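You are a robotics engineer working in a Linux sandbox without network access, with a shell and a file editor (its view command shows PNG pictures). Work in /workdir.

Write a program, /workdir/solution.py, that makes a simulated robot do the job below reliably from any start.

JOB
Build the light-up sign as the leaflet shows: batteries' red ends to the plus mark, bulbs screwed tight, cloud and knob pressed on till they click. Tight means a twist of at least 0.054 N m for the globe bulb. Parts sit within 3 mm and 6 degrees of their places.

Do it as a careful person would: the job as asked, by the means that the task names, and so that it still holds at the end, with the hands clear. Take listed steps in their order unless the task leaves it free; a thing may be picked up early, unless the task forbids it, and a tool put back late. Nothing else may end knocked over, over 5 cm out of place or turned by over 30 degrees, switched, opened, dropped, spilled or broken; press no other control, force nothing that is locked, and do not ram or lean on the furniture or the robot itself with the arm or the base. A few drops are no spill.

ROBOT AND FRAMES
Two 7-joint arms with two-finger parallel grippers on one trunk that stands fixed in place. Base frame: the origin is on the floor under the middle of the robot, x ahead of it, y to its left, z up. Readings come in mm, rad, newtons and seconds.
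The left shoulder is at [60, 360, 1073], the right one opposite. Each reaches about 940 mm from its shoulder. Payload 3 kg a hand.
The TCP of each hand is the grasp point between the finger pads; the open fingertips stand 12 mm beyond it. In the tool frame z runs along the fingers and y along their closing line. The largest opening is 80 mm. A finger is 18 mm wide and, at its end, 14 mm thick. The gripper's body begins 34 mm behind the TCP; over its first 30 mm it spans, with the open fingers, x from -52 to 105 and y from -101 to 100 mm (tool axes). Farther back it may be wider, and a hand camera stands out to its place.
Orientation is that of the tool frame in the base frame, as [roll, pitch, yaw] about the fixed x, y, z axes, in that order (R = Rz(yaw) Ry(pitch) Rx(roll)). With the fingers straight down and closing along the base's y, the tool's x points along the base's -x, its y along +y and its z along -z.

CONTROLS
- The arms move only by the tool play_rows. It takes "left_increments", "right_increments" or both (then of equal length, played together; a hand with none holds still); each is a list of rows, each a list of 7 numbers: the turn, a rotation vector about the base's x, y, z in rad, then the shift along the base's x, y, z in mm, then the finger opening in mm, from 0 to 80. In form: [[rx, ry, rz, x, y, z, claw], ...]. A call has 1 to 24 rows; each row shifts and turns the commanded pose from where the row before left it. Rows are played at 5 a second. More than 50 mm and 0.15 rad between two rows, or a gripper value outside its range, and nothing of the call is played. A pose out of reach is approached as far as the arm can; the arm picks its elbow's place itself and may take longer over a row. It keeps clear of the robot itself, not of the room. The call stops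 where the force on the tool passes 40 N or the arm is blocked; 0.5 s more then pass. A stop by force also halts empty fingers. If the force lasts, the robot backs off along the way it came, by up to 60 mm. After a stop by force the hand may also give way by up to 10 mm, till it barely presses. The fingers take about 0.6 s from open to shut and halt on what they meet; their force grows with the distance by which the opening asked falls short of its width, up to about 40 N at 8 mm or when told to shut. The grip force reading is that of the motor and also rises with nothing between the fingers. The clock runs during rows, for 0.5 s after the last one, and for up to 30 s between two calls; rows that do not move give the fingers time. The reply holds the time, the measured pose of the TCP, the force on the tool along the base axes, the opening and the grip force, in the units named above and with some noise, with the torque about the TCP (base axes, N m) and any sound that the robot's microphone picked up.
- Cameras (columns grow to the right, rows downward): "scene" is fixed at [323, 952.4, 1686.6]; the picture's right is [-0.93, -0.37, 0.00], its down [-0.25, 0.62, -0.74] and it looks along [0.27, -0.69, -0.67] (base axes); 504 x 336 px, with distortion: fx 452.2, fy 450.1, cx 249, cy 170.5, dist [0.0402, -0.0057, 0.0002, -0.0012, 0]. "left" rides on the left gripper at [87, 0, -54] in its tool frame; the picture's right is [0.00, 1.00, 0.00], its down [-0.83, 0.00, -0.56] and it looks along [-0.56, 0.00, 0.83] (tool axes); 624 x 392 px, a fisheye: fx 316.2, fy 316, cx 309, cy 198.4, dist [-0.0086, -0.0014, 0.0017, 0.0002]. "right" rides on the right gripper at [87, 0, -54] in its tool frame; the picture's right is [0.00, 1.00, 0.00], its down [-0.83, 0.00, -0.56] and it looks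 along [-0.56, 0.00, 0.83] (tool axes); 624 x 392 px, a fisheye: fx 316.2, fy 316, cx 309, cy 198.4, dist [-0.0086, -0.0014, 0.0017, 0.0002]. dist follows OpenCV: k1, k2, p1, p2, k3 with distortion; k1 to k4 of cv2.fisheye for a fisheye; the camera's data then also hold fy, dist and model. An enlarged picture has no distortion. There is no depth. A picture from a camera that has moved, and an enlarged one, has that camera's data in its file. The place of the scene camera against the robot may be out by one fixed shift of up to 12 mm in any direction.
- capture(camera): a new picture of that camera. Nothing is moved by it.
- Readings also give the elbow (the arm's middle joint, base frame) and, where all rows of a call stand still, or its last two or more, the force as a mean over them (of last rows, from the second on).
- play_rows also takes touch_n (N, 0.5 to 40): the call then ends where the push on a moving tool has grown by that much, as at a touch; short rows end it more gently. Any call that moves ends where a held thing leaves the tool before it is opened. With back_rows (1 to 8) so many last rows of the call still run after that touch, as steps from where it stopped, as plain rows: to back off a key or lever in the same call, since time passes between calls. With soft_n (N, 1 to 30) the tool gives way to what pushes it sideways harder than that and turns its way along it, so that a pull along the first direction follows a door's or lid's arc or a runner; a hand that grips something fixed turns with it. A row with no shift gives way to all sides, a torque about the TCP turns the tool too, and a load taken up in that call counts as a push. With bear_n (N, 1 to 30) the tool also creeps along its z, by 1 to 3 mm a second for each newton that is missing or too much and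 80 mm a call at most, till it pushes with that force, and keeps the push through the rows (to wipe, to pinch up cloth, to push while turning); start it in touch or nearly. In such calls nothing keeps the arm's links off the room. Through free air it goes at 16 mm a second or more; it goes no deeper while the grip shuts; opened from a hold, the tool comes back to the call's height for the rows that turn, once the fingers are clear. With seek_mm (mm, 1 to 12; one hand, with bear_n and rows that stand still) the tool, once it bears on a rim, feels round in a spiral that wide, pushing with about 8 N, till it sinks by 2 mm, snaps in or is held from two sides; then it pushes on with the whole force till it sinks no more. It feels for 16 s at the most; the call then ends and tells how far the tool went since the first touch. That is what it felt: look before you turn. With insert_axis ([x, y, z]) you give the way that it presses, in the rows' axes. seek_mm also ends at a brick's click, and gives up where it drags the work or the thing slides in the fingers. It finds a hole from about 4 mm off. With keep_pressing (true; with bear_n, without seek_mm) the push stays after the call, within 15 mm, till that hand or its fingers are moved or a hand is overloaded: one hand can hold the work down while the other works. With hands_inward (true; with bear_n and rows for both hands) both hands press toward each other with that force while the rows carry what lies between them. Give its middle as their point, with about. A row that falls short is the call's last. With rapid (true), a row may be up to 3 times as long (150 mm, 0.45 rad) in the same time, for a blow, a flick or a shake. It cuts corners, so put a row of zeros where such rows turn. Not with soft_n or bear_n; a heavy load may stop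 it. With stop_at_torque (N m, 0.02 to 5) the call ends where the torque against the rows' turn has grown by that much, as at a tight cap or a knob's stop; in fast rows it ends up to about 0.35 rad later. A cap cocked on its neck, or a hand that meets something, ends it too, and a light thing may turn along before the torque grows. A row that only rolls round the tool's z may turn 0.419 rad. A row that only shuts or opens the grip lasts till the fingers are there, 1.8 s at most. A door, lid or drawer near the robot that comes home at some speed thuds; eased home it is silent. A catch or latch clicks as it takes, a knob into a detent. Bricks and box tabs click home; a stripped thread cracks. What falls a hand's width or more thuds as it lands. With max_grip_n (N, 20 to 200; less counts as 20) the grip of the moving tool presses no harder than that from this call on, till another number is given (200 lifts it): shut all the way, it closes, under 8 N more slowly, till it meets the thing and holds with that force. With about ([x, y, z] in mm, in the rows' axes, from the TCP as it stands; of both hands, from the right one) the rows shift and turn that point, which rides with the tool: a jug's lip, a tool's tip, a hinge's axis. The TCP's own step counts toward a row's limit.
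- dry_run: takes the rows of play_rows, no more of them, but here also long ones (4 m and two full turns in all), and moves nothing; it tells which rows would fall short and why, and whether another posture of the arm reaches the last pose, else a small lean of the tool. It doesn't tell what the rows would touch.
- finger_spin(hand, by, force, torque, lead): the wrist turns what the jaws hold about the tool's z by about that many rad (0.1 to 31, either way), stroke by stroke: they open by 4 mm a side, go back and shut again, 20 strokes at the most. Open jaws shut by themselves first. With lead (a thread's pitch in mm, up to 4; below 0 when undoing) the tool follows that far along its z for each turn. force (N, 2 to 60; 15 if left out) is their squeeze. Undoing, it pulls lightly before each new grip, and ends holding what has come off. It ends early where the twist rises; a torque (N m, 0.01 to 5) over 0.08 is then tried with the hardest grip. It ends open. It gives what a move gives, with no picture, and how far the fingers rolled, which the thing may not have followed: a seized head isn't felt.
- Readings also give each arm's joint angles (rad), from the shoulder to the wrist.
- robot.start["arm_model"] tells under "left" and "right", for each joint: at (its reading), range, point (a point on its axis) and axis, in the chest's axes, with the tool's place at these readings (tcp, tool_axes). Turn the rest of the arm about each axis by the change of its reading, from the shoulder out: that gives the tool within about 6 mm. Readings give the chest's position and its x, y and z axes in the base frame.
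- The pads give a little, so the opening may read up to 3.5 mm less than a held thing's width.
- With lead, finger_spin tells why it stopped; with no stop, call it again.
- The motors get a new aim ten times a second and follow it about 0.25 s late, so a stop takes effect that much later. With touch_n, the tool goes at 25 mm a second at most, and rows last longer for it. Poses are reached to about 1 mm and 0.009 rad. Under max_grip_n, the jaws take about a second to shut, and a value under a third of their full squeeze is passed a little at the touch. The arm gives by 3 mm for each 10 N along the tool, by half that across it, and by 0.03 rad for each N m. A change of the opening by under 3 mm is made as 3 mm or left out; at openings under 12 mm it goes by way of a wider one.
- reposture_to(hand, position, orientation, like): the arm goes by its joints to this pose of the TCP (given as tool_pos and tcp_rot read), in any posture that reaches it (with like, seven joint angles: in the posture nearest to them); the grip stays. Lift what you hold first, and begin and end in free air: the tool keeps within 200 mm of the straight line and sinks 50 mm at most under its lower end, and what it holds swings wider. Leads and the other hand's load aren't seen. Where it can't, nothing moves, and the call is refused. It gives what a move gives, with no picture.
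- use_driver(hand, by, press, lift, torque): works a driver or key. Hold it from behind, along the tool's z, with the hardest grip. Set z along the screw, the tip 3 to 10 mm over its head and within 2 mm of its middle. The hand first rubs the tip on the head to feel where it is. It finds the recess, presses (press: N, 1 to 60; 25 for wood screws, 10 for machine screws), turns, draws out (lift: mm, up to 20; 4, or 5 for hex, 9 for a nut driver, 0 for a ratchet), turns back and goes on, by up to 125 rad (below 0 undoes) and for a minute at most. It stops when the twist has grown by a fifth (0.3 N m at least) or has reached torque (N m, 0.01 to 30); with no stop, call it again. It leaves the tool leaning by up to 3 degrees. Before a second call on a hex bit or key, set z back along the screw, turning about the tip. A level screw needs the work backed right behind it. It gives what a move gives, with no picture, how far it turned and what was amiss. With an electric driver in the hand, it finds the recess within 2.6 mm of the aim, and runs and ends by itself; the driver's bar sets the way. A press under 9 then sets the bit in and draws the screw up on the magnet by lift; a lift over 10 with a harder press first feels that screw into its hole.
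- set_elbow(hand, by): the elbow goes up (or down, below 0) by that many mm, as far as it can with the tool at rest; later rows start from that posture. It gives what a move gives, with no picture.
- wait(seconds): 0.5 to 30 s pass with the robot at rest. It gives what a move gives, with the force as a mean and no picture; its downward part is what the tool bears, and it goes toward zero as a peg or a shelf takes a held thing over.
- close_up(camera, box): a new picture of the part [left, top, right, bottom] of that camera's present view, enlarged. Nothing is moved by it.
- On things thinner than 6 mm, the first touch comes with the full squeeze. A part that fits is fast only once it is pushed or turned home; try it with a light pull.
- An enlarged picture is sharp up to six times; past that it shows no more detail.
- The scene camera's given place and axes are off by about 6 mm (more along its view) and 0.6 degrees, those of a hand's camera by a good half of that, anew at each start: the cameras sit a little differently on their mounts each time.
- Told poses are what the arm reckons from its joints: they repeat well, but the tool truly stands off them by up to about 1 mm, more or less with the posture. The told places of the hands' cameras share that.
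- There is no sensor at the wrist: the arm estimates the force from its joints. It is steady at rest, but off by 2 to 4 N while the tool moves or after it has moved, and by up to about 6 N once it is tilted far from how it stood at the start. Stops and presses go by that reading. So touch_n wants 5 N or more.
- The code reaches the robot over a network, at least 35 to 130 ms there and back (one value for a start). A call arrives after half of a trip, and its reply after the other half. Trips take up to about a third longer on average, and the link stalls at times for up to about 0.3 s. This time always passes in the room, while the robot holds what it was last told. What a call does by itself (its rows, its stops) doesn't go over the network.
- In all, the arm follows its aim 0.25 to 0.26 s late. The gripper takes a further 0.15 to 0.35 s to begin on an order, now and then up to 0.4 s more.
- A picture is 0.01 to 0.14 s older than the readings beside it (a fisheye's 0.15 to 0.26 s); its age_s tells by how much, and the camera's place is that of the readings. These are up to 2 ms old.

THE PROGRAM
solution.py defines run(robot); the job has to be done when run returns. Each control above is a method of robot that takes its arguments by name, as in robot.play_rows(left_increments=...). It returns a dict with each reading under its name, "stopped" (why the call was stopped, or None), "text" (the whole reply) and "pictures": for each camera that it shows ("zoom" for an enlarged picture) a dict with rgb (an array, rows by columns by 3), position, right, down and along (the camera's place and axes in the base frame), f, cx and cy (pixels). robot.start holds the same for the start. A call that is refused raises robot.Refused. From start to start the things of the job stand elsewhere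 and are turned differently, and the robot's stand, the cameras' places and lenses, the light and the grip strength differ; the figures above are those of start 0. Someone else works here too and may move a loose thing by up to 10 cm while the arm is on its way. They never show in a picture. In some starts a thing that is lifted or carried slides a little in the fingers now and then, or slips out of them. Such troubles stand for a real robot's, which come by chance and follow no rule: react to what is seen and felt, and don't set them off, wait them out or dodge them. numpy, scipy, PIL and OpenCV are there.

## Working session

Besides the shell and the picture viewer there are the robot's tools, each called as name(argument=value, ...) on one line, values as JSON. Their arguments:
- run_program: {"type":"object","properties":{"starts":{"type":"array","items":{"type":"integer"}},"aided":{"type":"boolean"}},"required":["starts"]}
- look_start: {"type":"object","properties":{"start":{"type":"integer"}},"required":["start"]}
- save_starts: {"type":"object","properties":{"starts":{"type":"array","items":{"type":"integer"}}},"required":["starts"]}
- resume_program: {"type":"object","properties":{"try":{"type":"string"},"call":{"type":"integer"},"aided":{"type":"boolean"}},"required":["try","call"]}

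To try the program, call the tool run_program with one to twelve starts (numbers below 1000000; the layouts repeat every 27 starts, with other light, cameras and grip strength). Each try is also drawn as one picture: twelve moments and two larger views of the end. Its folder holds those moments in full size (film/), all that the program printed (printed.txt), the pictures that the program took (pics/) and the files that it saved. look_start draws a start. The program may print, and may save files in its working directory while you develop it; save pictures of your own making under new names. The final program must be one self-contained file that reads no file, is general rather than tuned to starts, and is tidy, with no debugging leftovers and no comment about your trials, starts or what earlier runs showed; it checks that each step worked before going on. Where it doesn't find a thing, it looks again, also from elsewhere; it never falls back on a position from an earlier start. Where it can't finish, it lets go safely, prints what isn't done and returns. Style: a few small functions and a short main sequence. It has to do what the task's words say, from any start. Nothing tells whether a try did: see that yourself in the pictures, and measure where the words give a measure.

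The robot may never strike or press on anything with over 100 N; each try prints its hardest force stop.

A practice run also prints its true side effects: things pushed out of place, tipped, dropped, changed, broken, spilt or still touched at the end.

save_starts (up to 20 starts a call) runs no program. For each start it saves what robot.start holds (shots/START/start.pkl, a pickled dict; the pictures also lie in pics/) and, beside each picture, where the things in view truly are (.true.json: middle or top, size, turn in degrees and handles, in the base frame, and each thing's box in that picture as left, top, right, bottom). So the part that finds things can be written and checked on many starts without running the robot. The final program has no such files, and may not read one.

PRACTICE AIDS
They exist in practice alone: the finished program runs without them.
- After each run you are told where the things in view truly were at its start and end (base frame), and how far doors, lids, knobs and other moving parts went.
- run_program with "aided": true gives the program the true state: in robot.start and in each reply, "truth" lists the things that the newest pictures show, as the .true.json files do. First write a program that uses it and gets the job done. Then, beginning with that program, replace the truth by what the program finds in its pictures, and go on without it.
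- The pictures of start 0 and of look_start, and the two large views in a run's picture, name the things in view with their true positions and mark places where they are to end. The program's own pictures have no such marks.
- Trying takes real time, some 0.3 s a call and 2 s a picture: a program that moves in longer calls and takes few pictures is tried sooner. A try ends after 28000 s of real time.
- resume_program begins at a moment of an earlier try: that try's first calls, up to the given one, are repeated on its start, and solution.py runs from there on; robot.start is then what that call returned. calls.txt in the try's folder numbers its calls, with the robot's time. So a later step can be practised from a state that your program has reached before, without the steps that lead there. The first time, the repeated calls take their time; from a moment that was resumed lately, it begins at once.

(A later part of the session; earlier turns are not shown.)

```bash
    t=' / '.join(l[:300] for l in rep['text'].split('\n') if not l.startswith(('left_', 'right_', 'chest', 'time', 'left joints', 'right joints','stops so far')))
    return t.replace("the force on the tool changed by as much as was asked; the commanded pose now lies on the row's line, as far along as the tool got",'TOUCH')
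def caller():
    names=[f.name for f in traceback.extract_stack()[:-2] if not f.name.startswith('<') and f.name not in ('persist','run','w','play','call','note')]
    return '>'.join(names[-3:])
NOW=[0]; COUNT=[0]; LAST=[None,None]
_note=Arm.note
def note(self,reply):
    _note(self,reply); NOW[0]=reply['time']; e=extra(reply)
    if e and reply['time']>0: print('   %.1f %s %s F%s op %.1f: %s'%(reply['time'],caller(),pp(self.pose),np.array(reply[self.side+'_force']),self.opening,e))
Arm.note=note
def flush():
    if LAST[0] is not None: cv2.imwrite(LAST[1][0]+'.jpg',LAST[1][1],[1,88])
_look=Arm.look
def look(self,*a):
    flush(); v=_look(self,*a); COUNT[0]+=1
    v.name='%03d_%s'%(COUNT[0],caller().split('>')[-1] if 'look_at' not in caller() else 'hold'); v.hand=self.pose
    LAST[:]=v,(v.name,v.picture['rgb'][:,:,::-1].copy())
    pic=dict(v.picture); pic['rgb']=cv2.imencode('.png',pic['rgb'])[1]
    pickle.dump(dict(pic=pic,mount=self.mount,hand=self.pose),open(v.name+'.pkl','wb'))
    return v
Arm.look=look
_fit=fit
def fit(view,shape,pose,*a):
    p,q=_fit(view,shape,pose,*a); c=caller()
    if 'spot' not in c or q>0.6:
        if view is LAST[0]:
            for u in view.project(apply(p,outline_in(view,shape,p)[0])):
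                if abs(u).max()<2000: cv2.circle(LAST[1][1],(int(u[0]*16),int(u[1]*16)),10 if 'spot' not in c else 4,(255,0,255),-1,cv2.LINE_AA,4)
    if 'spot' not in c and 'survey' not in c:
        A=flat(*place_of(pose),yaw_of(view.hand))
        print('  ',view.name,c,'%.2f'%q,pp(p),'d',pp(inverse(A)@p@inverse(pose)@A))
    return p,q
def wrapf(name,show):
    f=globals()[name]
    def w(*a,**k):
        t=time.process_time(); r=f(*a,**k); print('%.1f %s'%(NOW[0],name),show(r,*a),'[%.1fs]'%(time.process_time()-t)); return r
    globals()[name]=w
wrapf('survey',lambda r,b,*a:' '.join('%s(%.0f %.0f %.0f)'%(k.name.split()[-1],*place_of(p)[:2],yaw_of(p)) for k,p in b.poses.items() if k in b.loose()))
wrapf('calibrate',lambda r,b:(b.arm.mount,b.table))
wrapf('best_stand',lambda r,b,p,c,*a:'%s %s -> %s cost %.1f'%(p.name,pp(b.poses[p]),pp(r),c(r)))
wrapf('choose_grasp',lambda r,b,s,p:'%s %s roll %.0f short %.0f'%(s.part.name,pp(p@r[0]),b.arm.roll(p@r[0]),b.arm.shortfall(p@r[0]))+' seat %s short %.0f'%(pp(b.poses[BOARD]@r[1]@r[0]),b.arm.shortfall(b.poses[BOARD]@r[1]@r[0])))
wrapf('pick',lambda r,b,s,p:'%s hold %s op %.1f'%(s.part.name,pp(r[0]),b.arm.opening))
wrapf('check_hold',lambda r,a,s,h:'kept' if r is h else 'SLID '+pp(inverse(h)@r))
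wrapf('insert',lambda r,b,s,h,seat:'%s at %s'%(s.part.name,pp(inverse(b.poses[BOARD]@seat)@b.arm.pose@h)))
wrapf('offset_at_seat',lambda r,*a:'%.2f'%r)
wrapf('press',lambda r,b,s,c:'z %.1f F %s'%(b.arm.pose[2,3]-b.table-s.seat[2,3]-s.top,b.arm.reply['left_force']))
_run=run
def run(robot):
    try: _run(robot)
    finally: flush()
EOF
cat > build.sh <<'EOF'
cd /workdir; cat src/a_head.py src/b_shapes.py src/c_vision.py src/d_arm.py src/e_bench.py src/f_steps.py > solution.py
if [ "$1" != final ]; then cat src/z_debug.py $1 >> solution.py; fi
python3 -c "import solution"
EOF
sh build.sh; wc -l solution.py; grep -n Refused -r runs/00[2-7]*/solution.py | head -3
```

```text
/dev/vda        252G  1.8G   80G   3% /
0 [('sign b', [825.0, 69.0], -84.0), ('large ', [755.0, 353.0], -87.0), ('cresce', [603.0, 304.0], -107.0), ('cloud ', [616.0, 159.0], -61.0)]
1 [('sign b', [771.0, 62.0], -92.0), ('large ', [772.0, 323.0], -82.0), ('cresce', [621.0, 367.0], -127.0), ('cloud ', [609.0, 165.0], -107.0)]
2 [('sign b', [766.0, 85.0], -89.0), ('large ', [795.0, 355.0], -92.0), ('cresce', [637.0, 379.0], -107.0), ('cloud ', [599.0, 206.0], -76.0)]
3 [('sign b', [799.0, 54.0], -89.0), ('large ', [767.0, 328.0], -70.0), ('cresce', [627.0, 358.0], -93.0), ('cloud ', [617.0, 197.0], -99.0)]
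4 [('sign b', [779.0, 81.0], -85.0), ('large ', [759.0, 385.0], -93.0), ('cresce', [603.0, 356.0], -135.0), ('cloud ', [593.0, 189.0], -86.0)]
5 [('sign b', [785.0, 77.0], -85.0), ('large ', [826.0, 342.0], -90.0), ('cresce', [642.0, 365.0], -105.0), ('cloud ', [612.0, 223.0], -68.0)]
6 [('sign b', [786.0, 71.0], -89.0), ('large ', [761.0, 368.0], -106.0), ('cresce', [599.0, 329.0], -107.0), ('cloud ', [585.0, 216.0], -90.0)]
7 [('sign b', [776.0, 59.0], -84.0), ('large ', [778.0, 362.0], -68.0), ('cresce', [588.0, 343.0], -128.0), ('cloud ', [616.0, 186.0], -71.0)]
8 [('sign b', [806.0, 71.0], -96.0), ('large ', [753.0, 332.0], -86.0), ('cresce', [629.0, 293.0], -121.0), ('cloud ', [593.0, 186.0], -74.0)]
9 [('sign b', [772.0, 66.0], -90.0), ('large ', [813.0, 318.0], -80.0), ('cresce', [618.0, 271.0], -122.0), ('cloud ', [606.0, 181.0], -91.0)]
10 [('sign b', [779.0, 76.0], -84.0), ('large ', [793.0, 347.0], -76.0), ('cresce', [644.0, 318.0], -71.0), ('cloud ', [588.0, 212.0], -80.0)]
11 [('sign b', [795.0, 61.0], -85.0), ('large ', [791.0, 346.0], -79.0), ('cresce', [604.0, 367.0], -74.0), ('cloud ', [623.0, 178.0], -89.0)]
12 [('sign b', [807.0, 79.0], -94.0), ('large ', [795.0, 383.0], -61.0), ('cresce', [651.0, 314.0], -94.0), ('cloud ', [633.0, 229.0], -98.0)]
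13 [('sign b', [793.0, 72.0], -90.0), ('large ', [806.0, 379.0], -82.0), ('cresce', [612.0, 332.0], -126.0), ('cloud ', [600.0, 159.0], -60.0)]
980 solution.py
```

```bash
cd /workdir && cat build.sh show.sh && cat src/a_head.py src/b_shapes.py src/c_vision.py
```

```text
cd /workdir; cat src/a_head.py src/b_shapes.py src/c_vision.py src/d_arm.py src/e_bench.py src/f_steps.py > solution.py
if [ "$1" != final ]; then cat src/z_debug.py $1 >> solution.py; fi
python3 -c "import solution"
grep -v -E '^(left_|right_|chest|time)' runs/$1*/printed.txt | sed 's/the force on the tool changed by as much as was asked; the commanded pose now lies on the row.s line, as far along as the tool got/TOUCH/' | cut -c1-${2:-330}
"""Builds the light-up sign: batteries, cloud, moon, star, bulbs, knob.

The left arm finds the parts with its own camera and fits them. The board and the bulb
holder are slid within its reach where needed, and slid back at the end.
Lengths are in mm and angles in degrees. A pose is a 4 x 4 matrix in the base frame.
"""
from collections import namedtuple
from dataclasses import dataclass
from itertools import product

import cv2
import numpy as np
from scipy.ndimage import map_coordinates
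from scipy.optimize import least_squares
from scipy.spatial.transform import Rotation


class Trouble(Exception):
    """A step did not work out."""


# ---------------------------------------------------------------- poses

def shift(x=0.0, y=0.0, z=0.0):
    pose = np.eye(4)
    pose[:3, 3] = x, y, z
    return pose


def turn(x=0.0, y=0.0, z=0.0):
    pose = np.eye(4)
    pose[:3, :3] = Rotation.from_rotvec([x, y, z], degrees=True).as_matrix()
    return pose


def flat(x, y, z, yaw=0.0):
    return shift(x, y, z) @ turn(z=yaw)


def above(pose, height):
    return shift(z=height) @ pose


def place_of(pose):
    return pose[:3, 3]


def apply(pose, points):
    return np.asarray(points, float) @ pose[:3, :3].T + pose[:3, 3]


def inverse(pose):
    return np.linalg.inv(pose)


def wrap(angle):
    return (angle + 180) % 360 - 180


def yaw_of(pose):
    return np.degrees(np.arctan2(pose[1, 0] - pose[0, 1], pose[0, 0] + pose[1, 1]))


def tilt_of(pose):
    return np.degrees(np.arccos(np.clip(pose[2, 2], -1, 1)))


def rotvec_of(pose):
    return Rotation.from_matrix(pose[:3, :3]).as_rotvec(degrees=True)


def gap(a, b):
    return np.linalg.norm(place_of(a) - place_of(b))


def twist(a, b):
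    return np.linalg.norm(rotvec_of(inverse(a) @ b))


def nudge(pose, by, axes=np.eye(3)):
    """The pose shifted by by[:3] and turned about its own origin by by[3:], both along axes."""
    moved = turn(*axes @ by[3:]) @ pose
    moved[:3, 3] = place_of(pose) + axes @ by[:3]
    return moved


# ---------------------------------------------------------------- shapes of the kit
# A shape maps the eye's place to outline points, their directions (the thing lies to the
# left as the eye sees it) and the tint in which the thing stands out there. Glass may look
# lighter or darker than what lies behind it.

TINTS = np.array([[1 / 3, 1 / 3, 1 / 3], [0.5, 0.5, -1], [1, -0.7, -0.3], [-0.8, 1, -0.2], [0, 0, 1]])
LIGHT, YELLOW, RED, GREEN, GLASS = range(5)


def arc(x, y, radius, start=0, end=360):
    angles = np.radians(np.linspace(start, end, 2 + int(abs(end - start) / 8)))
    return np.c_[x + radius * np.cos(angles), y + radius * np.sin(angles)]


def oblong(x, y, length, width):
    return [x, y] + np.array([[-1, -1], [1, -1], [1, 1], [-1, 1]]) * [length / 2, width / 2]


def trace(corners, spacing):
    """Evenly spaced points round a closed line, with their directions."""
    loop = np.vstack([corners, corners[:1]])
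    sides = np.diff(loop, axis=0)
    lengths = np.linalg.norm(sides, axis=1)
    ends = np.cumsum(lengths)
    marks = np.arange(spacing / 2, ends[-1], spacing)
    side = np.searchsorted(ends, marks)
    along = sides[side] / lengths[side, None]
    return loop[side + 1] - along * (ends[side] - marks)[:, None], along


def plate(corners, top, tint, bottom=None, spacing=2.0):
    """The edge of a level face; with bottom, the silhouette of the whole plate."""
    points, along = trace(np.asarray(corners, float), spacing)
    outward = np.c_[along[:, 1], -along[:, 0]]

    def shape(eye):
        facing = np.sum((eye[:2] - points) * outward, axis=1) > 0
        height = np.where(facing, top if bottom is None else bottom, top)
        return np.c_[points, height], np.c_[along, 0 * height], np.full(len(points), tint)
    return shape


def solid(cloud, tint, spacing=1.5):
    """The silhouette of a convex body."""
    def shape(eye):
        ahead = cloud.mean(0) - eye
        across = np.cross(ahead, [0.3, 0.2, 0.1])
        rays = cloud - eye
        seen = np.c_[rays @ across, rays @ np.cross(across, ahead) / np.linalg.norm(ahead)]
        hull = cv2.convexHull(np.float32(1e3 * seen / (rays @ ahead)[:, None]), returnPoints=False)
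        points, along = trace(cloud[hull[:, 0]], spacing)
        return points, along, np.full(len(points), tint)
    return shape


def lathe(*profile):
    """Points on a round body about z, from (radius, z) pairs."""
    return np.vstack([np.insert(arc(0, 0, radius), 2, z, axis=1) for radius, z in profile])


def join(*shapes):
    return lambda eye: tuple(np.concatenate(column) for column in zip(*(s(eye) for s in shapes)))


def pentagram(*radii):
    angles = np.radians(90 + np.arange(5 * len(radii)) * 72 / len(radii))
    return np.c_[np.cos(angles), np.sin(angles)] * np.tile(radii, 5)[:, None]


def part_of(shape, keep):
    """Those points of a shape for which keep(points, eye) holds."""
    def kept(eye):
        outline = shape(eye)
        return tuple(column[keep(outline[0], eye)] for column in outline)
    return kept


def block(x, y, length, width, bottom, top):
    return np.vstack([np.insert(oblong(x, y, length, width), 2, z, axis=1) for z in (bottom, top)])


def band(eye):
    """The line on a battery where its red end begins."""
    ring = arc(0, 0, CELL_RADIUS)[:-1]
    ring = ring[np.sum((eye[1:] - ring) * ring, axis=1) > 0.4 * CELL_RADIUS * np.linalg.norm(eye[1:])]
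    along = np.c_[0 * ring[:, 0], -ring[:, 1], ring[:, 0]] / CELL_RADIUS
    return np.insert(ring, 0, CELL_BAND, axis=1), along, np.full(len(ring), RED)


def globe(eye):
    """The silhouette of a bulb's glass."""
    distance = np.linalg.norm(eye)
    across = np.cross(eye, [0.3, 0.2, 0.1])
    axes = np.array([across, np.cross(eye, across) / distance]) / np.linalg.norm(across)
    rim = arc(0, 0, GLOBE * np.sqrt(1 - (GLOBE / distance) ** 2))[:-1]
    points = eye * (GLOBE / distance) ** 2 + rim @ axes
    return points, np.c_[-rim[:, 1], rim[:, 0]] @ axes / GLOBE, np.full(len(points), GLASS)


def beside_globe(points, eye):
    return np.linalg.norm(np.cross(points, eye), axis=1) > (GLOBE + 0.5) * np.linalg.norm(points - eye, axis=1)


@dataclass(eq=False)
class Part:
    name: str
    shape: object
    outline: np.ndarray     # seen from above
    period: float = 360     # the turn after which it looks the same
    height: float = 0       # of its origin over the table
    berth: float = 8        # the room to leave round it


GLOBE, CELL_RADIUS, CELL_BAND = 12.6, 5.1, 7.7
CELL_BODY = lathe((CELL_RADIUS, -22.1), (CELL_RADIUS, 20.6))[:, [2, 0, 1]]
CLOUD_LINE = np.vstack([arc(26, -12.5, 14, -90, 78), arc(12.3, 8.3, 18, -23, 154),
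                        arc(-17.5, 10.3, 15, 22, 218), arc(-26, -12.5, 14, 103, 270)])
MOON_LINE = np.vstack([arc(0, 0, 26, 56, 304), arc(17.5, 0, 21.3, 259, 101)])
STAR_LINE = pentagram(78, 40)

BOARD = Part('board', plate(oblong(0, 0, 284, 164)[::-1], 17.4, LIGHT, spacing=4), oblong(0, 0, 300, 180), 180)
HOLDER = Part('bulb holder', solid(block(0, 0, 36, 260, 0, 19), YELLOW, 4), oblong(0, 0, 36, 260), 180)
REST = Part('battery rest', solid(block(0, 0, 39.6, 71.6, 0.3, 5), YELLOW, 3), oblong(0, 0, 40, 72), 180)
CELL = Part('battery', join(part_of(solid(CELL_BODY, GREEN), lambda points, eye: points[:, 0] < CELL_BAND),
                            part_of(solid(CELL_BODY, RED), lambda points, eye: points[:, 0] > CELL_BAND), band),
            oblong(0, 0, 44, 11), height=10.4, berth=36)
CLOUD = Part('cloud', plate(CLOUD_LINE, 14, LIGHT), CLOUD_LINE, berth=26)
MOON = Part('moon', plate(MOON_LINE, 10.5, YELLOW, 0, 1.5), MOON_LINE, berth=24)
STAR = Part('star', join(plate(STAR_LINE, 8, RED, 0, 3),
                         *(plate(arc(x, y, 7.8)[::-1], 8, RED, 0, 3) for x, y in pentagram(50))), STAR_LINE, 72)
KNOB = Part('knob', solid(lathe((11.9, 0), (11.9, 15.5), (11, 17)), YELLOW), arc(0, 0, 12), 1)
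BULB = Part('bulb', join(globe, part_of(solid(lathe((7, -9.5), (7, -13.5)), GLASS, 1), beside_globe),
                         part_of(solid(lathe((4.7, -13.5), (4.7, -22.5), (2.5, -24.5)), GLASS, 1),
                                 lambda points, eye: beside_globe(points, eye) & (points[:, 2] < -18))),
            arc(0, 0, GLOBE), 1, 32.5)
HOLES = [shift(0, y, BULB.height) for y in range(-110, 111, 55)]

# The board's origin lies on the table under its middle, with x towards the plus mark.
FACE = 14
SOCKETS = pentagram(50) + [-60, -6]
RINGS = [join(plate(arc(x, y, 7), 30, LIGHT, spacing=1.5), plate(arc(x, y, 5)[::-1], 30, LIGHT, spacing=1.5))
         for x, y in SOCKETS]
BOX = join(part_of(solid(block(88, -50, 52, 48.5, FACE, 35), LIGHT, 2), lambda points, eye: abs(points[:, 0] - 88) > 12),
           *(plate(oblong(130, -50, *size), 14.6, RED, spacing=2) for size in ((15, 3.8), (3.8, 15))))
PEGS = join(*(solid(lathe((2.5, FACE), (2.5, 21.5), (1.5, 22.5)) + [52.4, y, 0], YELLOW, 1) for y in (42.6, 61.4)))
NUT = plate([113, 52] + 8.08 * np.array([[np.cos(a), np.sin(a)] for a in np.radians(np.arange(30, 360, 60))]),
            17, LIGHT, spacing=1)


def grasps(point, yaws, leans=(0,), depth=0):
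    """Poses of the hand on a part; it touches point depth mm beyond its TCP."""
    return [flat(*point, yaw) @ turn(y=lean) @ shift(z=depth) for lean in leans for yaw in yaws]


@dataclass(eq=False)
class Step:
    part: Part
    seat: np.ndarray        # the part's place on the board
    marks: tuple            # the shapes on the board that it covers there
    grasps: list
    width: float            # between the fingers
    rest: float             # how far over its seat it lies before it is pressed or screwed home
    entry: float            # how far it slides in before that
    top: float = None       # the height on the part at which it is pressed till it clicks


ROUND = range(0, 360, 15)
STEPS = [
    *(Step(CELL, shift(88, y, 22.8), (), grasps((0, 0, 0), (0, 180), depth=9.5), 10.5, 5.5, 12, 5.2)
      for y in (-37.75, -62.25)),
    Step(CLOUD, shift(88, -50, 30.3), (BOX,), grasps((-3.5, -0.9, 17), (0, 180)), 51, 0.9, 3.8, 14),
    Step(MOON, shift(66.1, 52, FACE), (PEGS,), grasps((-13.9, 0, 7.5), (-90, 90), (0, 12, 20, 25), 9.5), 24, 0, 8.5),
    Step(STAR, shift(-60, -6, FACE), (), grasps((0, 0, 22.5), range(18, 360, 36)), 26, 0, 16),
    *(Step(BULB, shift(*SOCKETS[k], 44), (RINGS[k],), grasps((0, 0, 0), ROUND, (0, 10, 20), 4), 25, 4.3, 6.3)
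      for k in (0, 1, 4, 2, 3)),
    Step(KNOB, shift(113, 52, 17.3), (NUT,), grasps((0, 0, 18), ROUND), 24, 1.2, 10, 17),
]


# ---------------------------------------------------------------- seeing

class View:
    """A picture with its camera; mount corrects the camera's told pose."""

    def __init__(self, picture, mount):
        self.picture = picture
        self.told = shift(*picture['position'])
        self.told[:3, :3] = Rotation.from_matrix(np.c_[picture['right'], picture['down'], picture['along']]).as_matrix()
        self.remount(mount)
        levels = cv2.GaussianBlur(np.float32(picture['rgb']), (0, 0), 0.8)
        self.tints = np.moveaxis(np.log(levels + 25) @ np.float32(TINTS.T), 2, 0).copy()
        self.tints[LIGHT] = levels.mean(axis=2) / 128

    def remount(self, mount):
        self.camera = nudge(self.told, mount, self.told[:3, :3])
        self.eye = place_of(self.camera)

    def project(self, points):
        return project(self.picture, self.camera, points)

    def shows(self, pixels):
        return np.all((pixels > 4) & (pixels < np.array(self.tints.shape[:0:-1]) - 5), axis=-1)


def project(lens, camera, points):
    local = (points - place_of(camera)) @ camera[:3, :3]
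    if lens.get('model') == 'fisheye':
        radius = np.hypot(local[..., 0], local[..., 1]) + 1e-9
        angle = np.arctan2(radius, local[..., 2])
        scale = angle * np.polyval([*lens['dist'][::-1], 1], angle ** 2) / radius
    else:
        scale = 1 / np.maximum(local[..., 2], 1)
    return local[..., :2] * scale[..., None] * [lens['f'], lens.get('fy', lens['f'])] + [lens['cx'], lens['cy']]


def outline_in(view, shape, pose):
    return shape(apply(inverse(pose), view.eye))


def search(view, shape, centre, reach, cell, yaws, skip=()):
    """The best match (score, pose) of a level shape within reach of centre, but not at the points in skip."""
    points, _, tints = shape(view.eye - centre)
    inner, margin = int(reach / cell), int((np.linalg.norm(points, axis=1).max() + 25) / cell)
    grid = cell * np.arange(-inner - margin, inner + margin + 1)
    pixels = view.project(centre + np.stack([*np.meshgrid(grid, grid), np.zeros((len(grid),) * 2)], axis=-1))
    pixels, inside = np.float32(pixels), view.shows(pixels)
    slopes = {}
    for tint in np.unique(tints):
        level = cv2.remap(view.tints[tint], pixels, None, cv2.INTER_LINEAR, borderMode=cv2.BORDER_REPLICATE)
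        slope = np.array(np.gradient(cv2.GaussianBlur(level, (0, 0), 1.0))[::-1])
        slopes[tint] = slope * inside / (np.hypot(*slope) + np.float32(0.015 if tint in (LIGHT, GLASS) else 0.04))

    def onto_grid(points):
        rays = points - view.eye
        return (view.eye + rays * (centre[2] - view.eye[2]) / rays[..., 2:] - centre)[..., :2]

    offsets = np.stack(np.meshgrid(grid[margin:-margin], grid[margin:-margin]), axis=-1)
    allowed = np.ones(offsets.shape[:2])
    for point in skip:
        allowed[np.linalg.norm(offsets - onto_grid(point), axis=-1) < 18] = 0
    best = -1, None
    for yaw in yaws:
        pose = flat(*centre, yaw)
        points, along, tints = outline_in(view, shape, pose)
        ends = onto_grid(apply(pose, [points, points + 0.1 * along]))
        along = (ends[1] - ends[0]) / (np.linalg.norm(ends[1] - ends[0], axis=1, keepdims=True) + 1e-9)
        columns, rows = np.clip(np.rint(ends[0] / cell).astype(int) + margin, 0, 2 * margin).T
        score = 0
        for tint, slope in slopes.items():
            for image, inward in zip(slope, (-along[:, 1], along[:, 0])):
                kernel = np.zeros((2 * margin + 1,) * 2, np.float32)
                np.add.at(kernel, (rows, columns), inward * (tints == tint) / len(tints))
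                score = score + allowed * cv2.matchTemplate(image, kernel, cv2.TM_CCORR)
        if score.max() > best[0]:
            best = score.max(), shift(*offsets.reshape(-1, 2)[score.argmax()]) @ pose
    return best


Edges = namedtuple('Edges', 'points pixels inward scale expected')


def find_edges(view, shape, pose, reach):
    """The picture's edges within reach of the outline that the shape has at this pose."""
    points, along, tints = outline_in(view, shape, pose)
    world = apply(pose, points)
    pixels = view.project(world)
    ahead = view.project(apply(pose, points + 0.1 * along)) - pixels
    inward = np.c_[ahead[:, 1], -ahead[:, 0]] / (np.linalg.norm(ahead, axis=1, keepdims=True) + 1e-9)
    scale = np.linalg.norm(view.project(world + view.camera[:3, 0]) - pixels, axis=1)
    width = max(reach * np.median(scale), 1.5) + 1.5
    steps = np.arange(-width, width + 0.1, 0.5)
    probes = pixels[:, None] + inward[:, None] * steps[:, None]
    layers = np.broadcast_to(tints[:, None], probes.shape[:2])
    slope = np.gradient(map_coordinates(view.tints, [layers, probes[..., 1], probes[..., 0]], order=1), 0.5, axis=1)
    slope[tints == GLASS] = np.abs(slope[tints == GLASS])
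    peak = (slope * (1 - 0.5 * (steps / width) ** 2)).argmax(axis=1)
    height = slope[np.arange(len(peak)), peak]
    weight = np.maximum(slope - 0.5 * height[:, None], 0) * (np.abs(steps - steps[peak, None]) < 2.6)
    offset = weight @ steps / (weight.sum(axis=1) + 1e-9)
    seen = view.shows(pixels) & view.shows(probes[:, 0]) & view.shows(probes[:, -1])
    found = seen & (height > 0.015) & (peak > 0) & (peak < len(steps) - 1)
    return Edges(points[found], (pixels + inward * offset[:, None])[found], inward[found], scale[found], seen.sum())


def misses(view, edges, pose):
    """How far, in mm, the found edges lie from the outline at this pose."""
    return np.sum((view.project(apply(pose, edges.points)) - edges.pixels) * edges.inward, axis=1) / edges.scale


def fit(view, shape, pose, slack, reach=3.0, axes=np.eye(3)):
    """Refines a pose on the picture's edges; slack is how far each of its six numbers may be off.

    Gives the pose and the share of the outline that agrees with it.
    """
    slack, start, change = np.array(slack, float), pose, np.zeros(6)
    for width in (reach, reach, reach / 2, reach / 4, 0.5, 0.4):
        edges = find_edges(view, shape, pose, width)
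        if len(edges.points) < 12:
            return pose, 0.0
        spread = max(width / 4, 0.5 / np.median(edges.scale))

        def errors(x):
            off = misses(view, edges, nudge(start, x * slack, axes)) / spread
            return np.r_[np.sign(off) * np.sqrt(np.log1p(off ** 2) / 4), x]
        change = least_squares(errors, change, max_nfev=12).x
        pose = nudge(start, change * slack, axes)
    return pose, np.sum(np.abs(misses(view, edges, pose)) < 0.3 + 1 / edges.scale) / edges.expected
```

```bash
cd /workdir && cat src/d_arm.py src/e_bench.py
```

```text
# ---------------------------------------------------------------- moving
# A hand's pose is that of its TCP, with z up the wrist and x pointing away from its camera.

SHOULDERS = {'left': np.array([60, 360, 1073]), 'right': np.array([60, -360, 1073])}
STRETCH = 708       # how far the wrist may be from the shoulder
ROLL = 155          # how far the wrist rolls from the middle of its range with ease
DOWN = turn(y=180)
STILL = [0] * 6


class Arm:
    """One arm with its gripper and its camera."""

    def __init__(self, robot, side):
        self.robot, self.side, self.shoulder = robot, side, SHOULDERS[side]
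        self.clicks = 0
        self.note(robot.start)
        self.claw = 80
        self.mount = np.zeros(6)
        self.lens = robot.start['pictures'][side]
        self.camera = inverse(self.pose) @ View(self.lens, self.mount).told

    def note(self, reply):
        self.reply = reply
        self.pose = shift(*reply[self.side + '_tool_pos'])
        self.pose[:3, :3] = Rotation.from_euler('xyz', reply[self.side + '_tcp_rot']).as_matrix() @ DOWN[:3, :3]
        self.opening = reply[self.side + '_opening']
        self.clicks += any(line.startswith('heard') and ('snap' in line or 'click' in line)
                           for line in reply['text'].splitlines())

    def call(self, control, **arguments):
        try:
            self.note(getattr(self.robot, control)(**arguments))
        except self.robot.Refused as refusal:
            raise Trouble(refusal)

    def play(self, rows, **options):
        """Plays rows of turns and shifts, until one of them is stopped."""
        for first in range(0, len(rows), 24):
            batch = [[*map(float, row), float(self.claw)] for row in rows[first:first + 24]]
            self.call('play_rows', **{self.side + '_increments': batch}, **options)
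            if self.reply['stopped']:
                return

    def bearing(self, hand):
        way = place_of(hand) - self.shoulder
        return np.degrees(np.arctan2(way[1], way[0]))

    def roll(self, hand):
        return wrap(yaw_of(hand) - self.bearing(hand) + 45)

    def shortfall(self, hand):
        """How far a pose of the hand lies beyond easy reach."""
        way = apply(hand, [0, 0, 207]) - self.shoulder
        along = way @ hand[:3, 2]
        return max(np.hypot(np.sqrt(way @ way - along ** 2) - 88, along) - STRETCH, 0)

    def strain(self, hand):
        roll = abs(self.roll(hand))
        return 5 * self.shortfall(hand) + 0.3 * max(roll - ROLL, 0) + 0.01 * roll + 0.1 * tilt_of(hand)

    def move(self, goal, step=40, **options):
        """Goes straight to a pose, rolling the wrist the way that its range allows."""
        spin = self.roll(goal) + self.bearing(goal) - self.roll(self.pose) - self.bearing(self.pose)
        if twist(self.pose, goal) < 15:
            spin = wrap(spin)
        tilt = rotvec_of(turn(z=-spin) @ goal @ inverse(self.pose))
        way = place_of(goal) - place_of(self.pose)
        count = int(max(np.linalg.norm(way) / step, (abs(spin) + np.linalg.norm(tilt)) / min(step / 2, 8))) + 1
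        turns = [turn(z=spin * k / count) @ turn(*tilt * k / count) for k in range(count + 1)]
        self.play([[*np.radians(rotvec_of(b @ a.T)), *way / count] for a, b in zip(turns, turns[1:])], **options)

    def feel(self, goal, step=5, force=7):
        """Moves until it touches something twice over; tells how far it stayed off the goal."""
        for attempt in range(4):
            start = self.pose
            self.move(goal, step, touch_n=force)
            if gap(self.pose, goal) < 1.5 or (attempt and gap(self.pose, start) < 1.5):
                break
        return gap(self.pose, goal)

    def centre(self, goal):
        """Takes out what is left sideways between the hand and the goal."""
        for _ in range(5):
            way = place_of(goal)[:2] - place_of(self.pose)[:2]
            if np.linalg.norm(way) < 0.35:
                return
            self.play([[0, 0, 0, *np.clip(0.7 * way, -3, 3), 0]])

    def grip(self, opening):
        self.claw = min(opening, 80)
        self.play([STILL] * 2)

    def look(self, point=None, size=None):
        """The whole picture, or the part that shows size mm round a point, enlarged."""
        if point is None:
            return View(self.robot.capture(camera=self.side)['pictures'][self.side], self.mount)
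        camera = self.pose @ self.camera
        half = max(0.5 * size * self.lens['f'] / np.linalg.norm(point - place_of(camera)), 35)
        corner = np.array(self.lens['rgb'].shape[1::-1]) - 1
        middle = np.clip(project(self.lens, camera, point), 20, corner - 20)
        box = np.r_[np.maximum(middle - half, 0), np.minimum(middle + half, corner)]
        return View(self.robot.close_up(camera=self.side, box=[int(b) for b in box])['pictures']['zoom'], self.mount)


# ---------------------------------------------------------------- finding things

LOOKOUTS = [flat(570, 130, 1050), flat(570, -60, 980), flat(620, 330, 980), flat(690, 130, 980, -90)]
PARKS = {'left': flat(450, 480, 1060), 'right': flat(450, -480, 1060)}
TILES = list(product((620, 820), (-120, 80, 280, 480)))
HOVER = 105         # the height over the table at which a hand travels
LEVEL = [3, 3, 0, 0, 0, 4]
SURE = 0.55         # the share of its outline that a thing has to show


class Bench:
    """The arms, the table and what is known of the things on it."""

    def __init__(self, robot):
        self.arm, self.helper = Arm(robot, 'left'), Arm(robot, 'right')
        self.table = 740.0      # a first guess; calibrate measures it
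        self.poses = {}         # where each loose thing was last seen
        self.slid = {BOARD: np.eye(4), HOLDER: np.eye(4)}
        self.placed = []

    def over(self, hand, extra=0):
        return above(hand, self.table + HOVER + extra - hand[2, 3])

    def marks(self):
        """What shows of the bare board."""
        return join(BOARD.shape, *(mark for step in STEPS if step not in self.placed for mark in step.marks))

    def loose(self):
        """The things that should lie on the table, the bulbs aside."""
        left = {step.part for step in STEPS if step not in self.placed}
        return [BOARD, HOLDER, REST] + [part for part in (STAR, CLOUD, MOON, KNOB, CELL) if part in left]


def travel(bench, arm, goal):
    """Takes a hand up into the free air, and there to the goal."""
    if arm.pose[2, 3] < bench.table + HOVER - 10:
        arm.move(bench.over(arm.pose), 15)
    for _ in range(2):
        arm.move(goal)
        arm.play([STILL])
        if gap(arm.pose, goal) < 4 and twist(arm.pose, goal) < 3:
            return
    raise Trouble('the hand does not get there')


def alike(pose, other, part):
    """Of the poses at which the part looks the same, the one nearest to the other."""
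    return pose @ turn(z=part.period * round(wrap(yaw_of(other) - yaw_of(pose)) / part.period))


def match(view, part, centre, reach, cell, skip=()):
    """The part's best pose near centre, after a rating of it from 0 to 1."""
    yaws = np.arange(0, part.period, np.degrees(2 * cell / np.abs(part.outline).max()))
    score, pose = search(view, part.shape, centre, reach, cell, yaws, skip)
    pose, share = fit(view, part.shape, pose, LEVEL, 1.5 * cell)
    return share * min(score / 0.5, 1), pose


def spot(bench, view, part):
    """Where a wide view shows the part, or None."""
    cell = np.clip(np.abs(part.outline).max() / 12, 2, 4)
    skip = [place_of(bench.poses[BOARD] @ step.seat) for step in bench.placed if part is not BOARD]
    if part is KNOB and MOON in bench.poses:
        skip.append(place_of(bench.poses[MOON]))
    last, height = bench.poses.get(part), bench.table + part.height
    if last is not None:
        rating, pose = match(view, part, place_of(last), 25, cell, skip)
        if rating > 0.75:
            return alike(pose, last, part)
    rating, pose = max((match(view, part, np.r_[tile, height], 105, cell, skip) for tile in TILES), key=lambda m: m[0])
    if rating > SURE:
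        return pose if last is None else alike(pose, last, part)


def survey(bench, *wanted):
    """Notes where the loose things lie now; looks from elsewhere too until the wanted ones are seen."""
    missing = bench.loose()
    bench.arm.claw = 80
    for lookout in LOOKOUTS:
        travel(bench, bench.arm, lookout)
        view = bench.arm.look()
        for part in list(missing):
            pose = spot(bench, view, part)
            if pose is not None:
                if part is BOARD and BOARD not in bench.poses:
                    pose = max(pose, pose @ turn(z=180), key=lambda p: fit(view, bench.marks(), p, LEVEL)[1])
                bench.poses[part] = pose
                missing.remove(part)
        if not set(wanted) & set(missing):
            return
    raise Trouble('no %s in sight' % ' and no '.join(part.name for part in wanted if part in missing))


def sight(arm, part, guess):
    """The exact pose of a part that lies under the hand, about as guessed."""
    view = arm.look(place_of(guess), 2 * np.abs(part.outline).max() + 50)
    rating, pose = match(view, part, place_of(guess), 15, np.clip(np.abs(part.outline).max() / 40, 1.2, 3))
    if rating < SURE:
        raise Trouble('the %s is not where it was' % part.name)
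    return alike(pose, guess, part)


def sight_board(bench, view):
    """Notes the exact pose of the board from a close view of a piece of it."""
    board, marks = bench.poses[BOARD], bench.marks()
    for reach in (3, 25):
        pose = search(view, marks, place_of(board), reach, 1.5, yaw_of(board) + np.linspace(-reach, reach, 7) / 6)[1]
        pose, share = fit(view, marks, pose, LEVEL)
        if share > 0.35:
            bench.poses[BOARD] = pose
            return pose
    raise Trouble('the board is not where it was')


def calibrate(bench):
    """Finds how the camera sits on the hand, and the table's height, from five views of the sockets."""
    arm, board, marks = bench.arm, bench.poses[BOARD], join(BOARD.shape, *RINGS)
    middle = apply(board, [*SOCKETS.mean(axis=0), 30])
    sightings = []
    for yaw, lean in ((0, 0), (0, -20), (-90, 0), (-180, 20), (-180, 0)):
        travel(bench, arm, flat(*middle + [-35, 0, 110], yaw) @ turn(y=lean))
        view = arm.look(middle, 150)
        pose = search(view, marks, place_of(board), 20, 1.5, [yaw_of(board)])[1]
        pose, share = fit(view, marks, pose, [3, 3, 8, 0, 0, 2])
        if share < 0.7:
            raise Trouble('the sockets are not in sight')
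        sightings.append((view, find_edges(view, marks, pose, 0.5)))

    def board_at(x):
        return nudge(board, np.r_[x[6:9], 0, 0, x[9]])

    def errors(x):
        for view, _ in sightings:
            view.remount(x[:6])
        return np.concatenate([misses(view, edges, board_at(x)) for view, edges in sightings])

    best = least_squares(errors, np.zeros(10), loss='soft_l1', f_scale=0.2)
    if np.percentile(np.abs(best.fun), 90) > 0.7:
        raise Trouble('the views of the sockets do not agree')
    arm.mount, bench.poses = best.x[:6], {BOARD: board_at(best.x)}
    bench.table = bench.poses[BOARD][2, 3]


# ---------------------------------------------------------------- bringing things within reach

BOX_HANDLES = grasps((88, -50, 27), (-90, 90), (0, 12, 20), 7)
CLOUD_HANDLES = grasps((84.5, -50.9, 47), (0, 180))
HOLDER_HANDLES = grasps((0, 0, 19), (-90, 90))


def edge_points(bench, leave_out):
    """Points round the things on the table, and the room to leave by each."""
    parts = [part for part in bench.loose() if part in bench.poses and part not in leave_out]
    lines = [apply(bench.poses[part], np.insert(trace(part.outline, 5)[0], 2, 0, axis=1)) for part in parts]
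    return np.vstack(lines), np.repeat([part.berth for part in parts], [len(line) for line in lines])


def clearance(points, pose, half):
    """How far the points lie, seen from above, outside an oblong with these half sides."""
    beyond = np.abs(apply(inverse(flat(*place_of(pose), yaw_of(pose))), points)[:, :2]) - half
    return np.linalg.norm(np.maximum(beyond, 0), axis=1) + np.minimum(beyond.max(axis=1), 0)


def best_stand(bench, part, cost, changes):
    """Of the changes (x, y, turn) by which the part slides without meeting anything, the cheapest one's pose."""
    start, half = bench.poses[part], part.outline.max(axis=0)
    points, berths = edge_points(bench, [part])
    room = np.minimum(berths, clearance(points, start, half) - 1)

    def stand(change, share=1.0):
        return nudge(start, share * np.array([change[0], change[1], 0, 0, 0, change[2]]))

    for change in sorted(changes, key=lambda c: cost(stand(c)) + 0.02 * np.hypot(c[0], c[1]) + 0.1 * abs(c[2])):
        if all(np.all(clearance(points, stand(change, share), half) > room) for share in np.linspace(1, 0.1, 10)):
            return stand(change)
    return start


def slide(bench, part, cost, changes):
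    """Slides the board or the bulb holder over the table, to where the cost is least."""
    if part is HOLDER:
        arm, handles, width = bench.helper, HOLDER_HANDLES, 36
    else:
        arm, width = bench.arm, 52
        handles = CLOUD_HANDLES if any(step.part is CLOUD for step in bench.placed) else BOX_HANDLES
    start = bench.poses[part]
    handle = min(handles, key=lambda handle: arm.strain(start @ handle))
    goal = best_stand(bench, part, lambda pose: cost(pose) + 5 * arm.shortfall(pose @ handle), changes)
    if gap(start, goal) + twist(start, goal) < 4:
        return
    if arm is bench.helper:
        travel(bench, bench.arm, PARKS['left'])
    try:
        arm.claw = width + 20
        travel(bench, arm, bench.over(start @ handle))
        if part is BOARD:
            seen = sight_board(bench, arm.look(place_of(start @ handle), 170))
        else:
            seen = sight(arm, part, start)
        if gap(seen, start) > 12 or arm.feel(seen @ handle) > 3:
            raise Trouble('the %s is not where it was' % part.name)
        arm.grip(0)
        if abs(arm.opening - width) > 6:
            raise Trouble('the %s is not in the fingers' % part.name)
        before = arm.pose
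        arm.feel(goal @ inverse(start) @ before, force=14)
        bench.slid[part] = arm.pose @ inverse(before) @ bench.slid[part]
        moved = arm.pose @ inverse(before) @ start
        bench.poses[part] = flat(*place_of(moved)[:2], bench.table, yaw_of(moved))
    finally:
        arm.grip(width + 14)
        travel(bench, arm, PARKS['right'] if arm is bench.helper else bench.over(arm.pose))
    survey(bench, part)


def bring_seats(bench, steps):
    """Slides the board so that an upright hand gets to these seats, or as near as may be."""
    def cost(board):
        return max(bench.arm.shortfall(above(board @ step.seat, 8)) for step in steps)
    if cost(bench.poses[BOARD]) > 0:
        slide(bench, BOARD, cost, product(range(-90, 11, 6), range(-20, 221, 10), (-10, -5, 0, 5)))


def bring_bulbs(bench):
    """Slides the holder so that an upright hand gets to its bulbs, or as near as may be."""
    def cost(holder):
        overhang = max(bench.poses[REST][0, 3] + 25 - holder[0, 3], 0)
        return max(bench.arm.shortfall(holder @ hole) for hole in HOLES[::4]) + 10 * overhang
    slide(bench, HOLDER, cost, product(range(-200, 41, 10), range(0, 121, 10), range(-10, 61, 10)))


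def slide_back(bench, part):
    """Undoes the slides of the board or the holder."""
    survey(bench, part)
    home, now = inverse(bench.slid[part]) @ bench.poses[part], bench.poses[part]
    way, angle = place_of(home) - place_of(now), wrap(yaw_of(home) - yaw_of(now))
    changes = product(way[0] + np.arange(-32, 9, 4), way[1] + np.arange(-8, 33, 4), [angle])
    slide(bench, part, lambda pose: gap(pose, home), changes)
    if gap(bench.poses[part], home) > 40:
        raise Trouble('the %s is not back in its place' % part.name)
```

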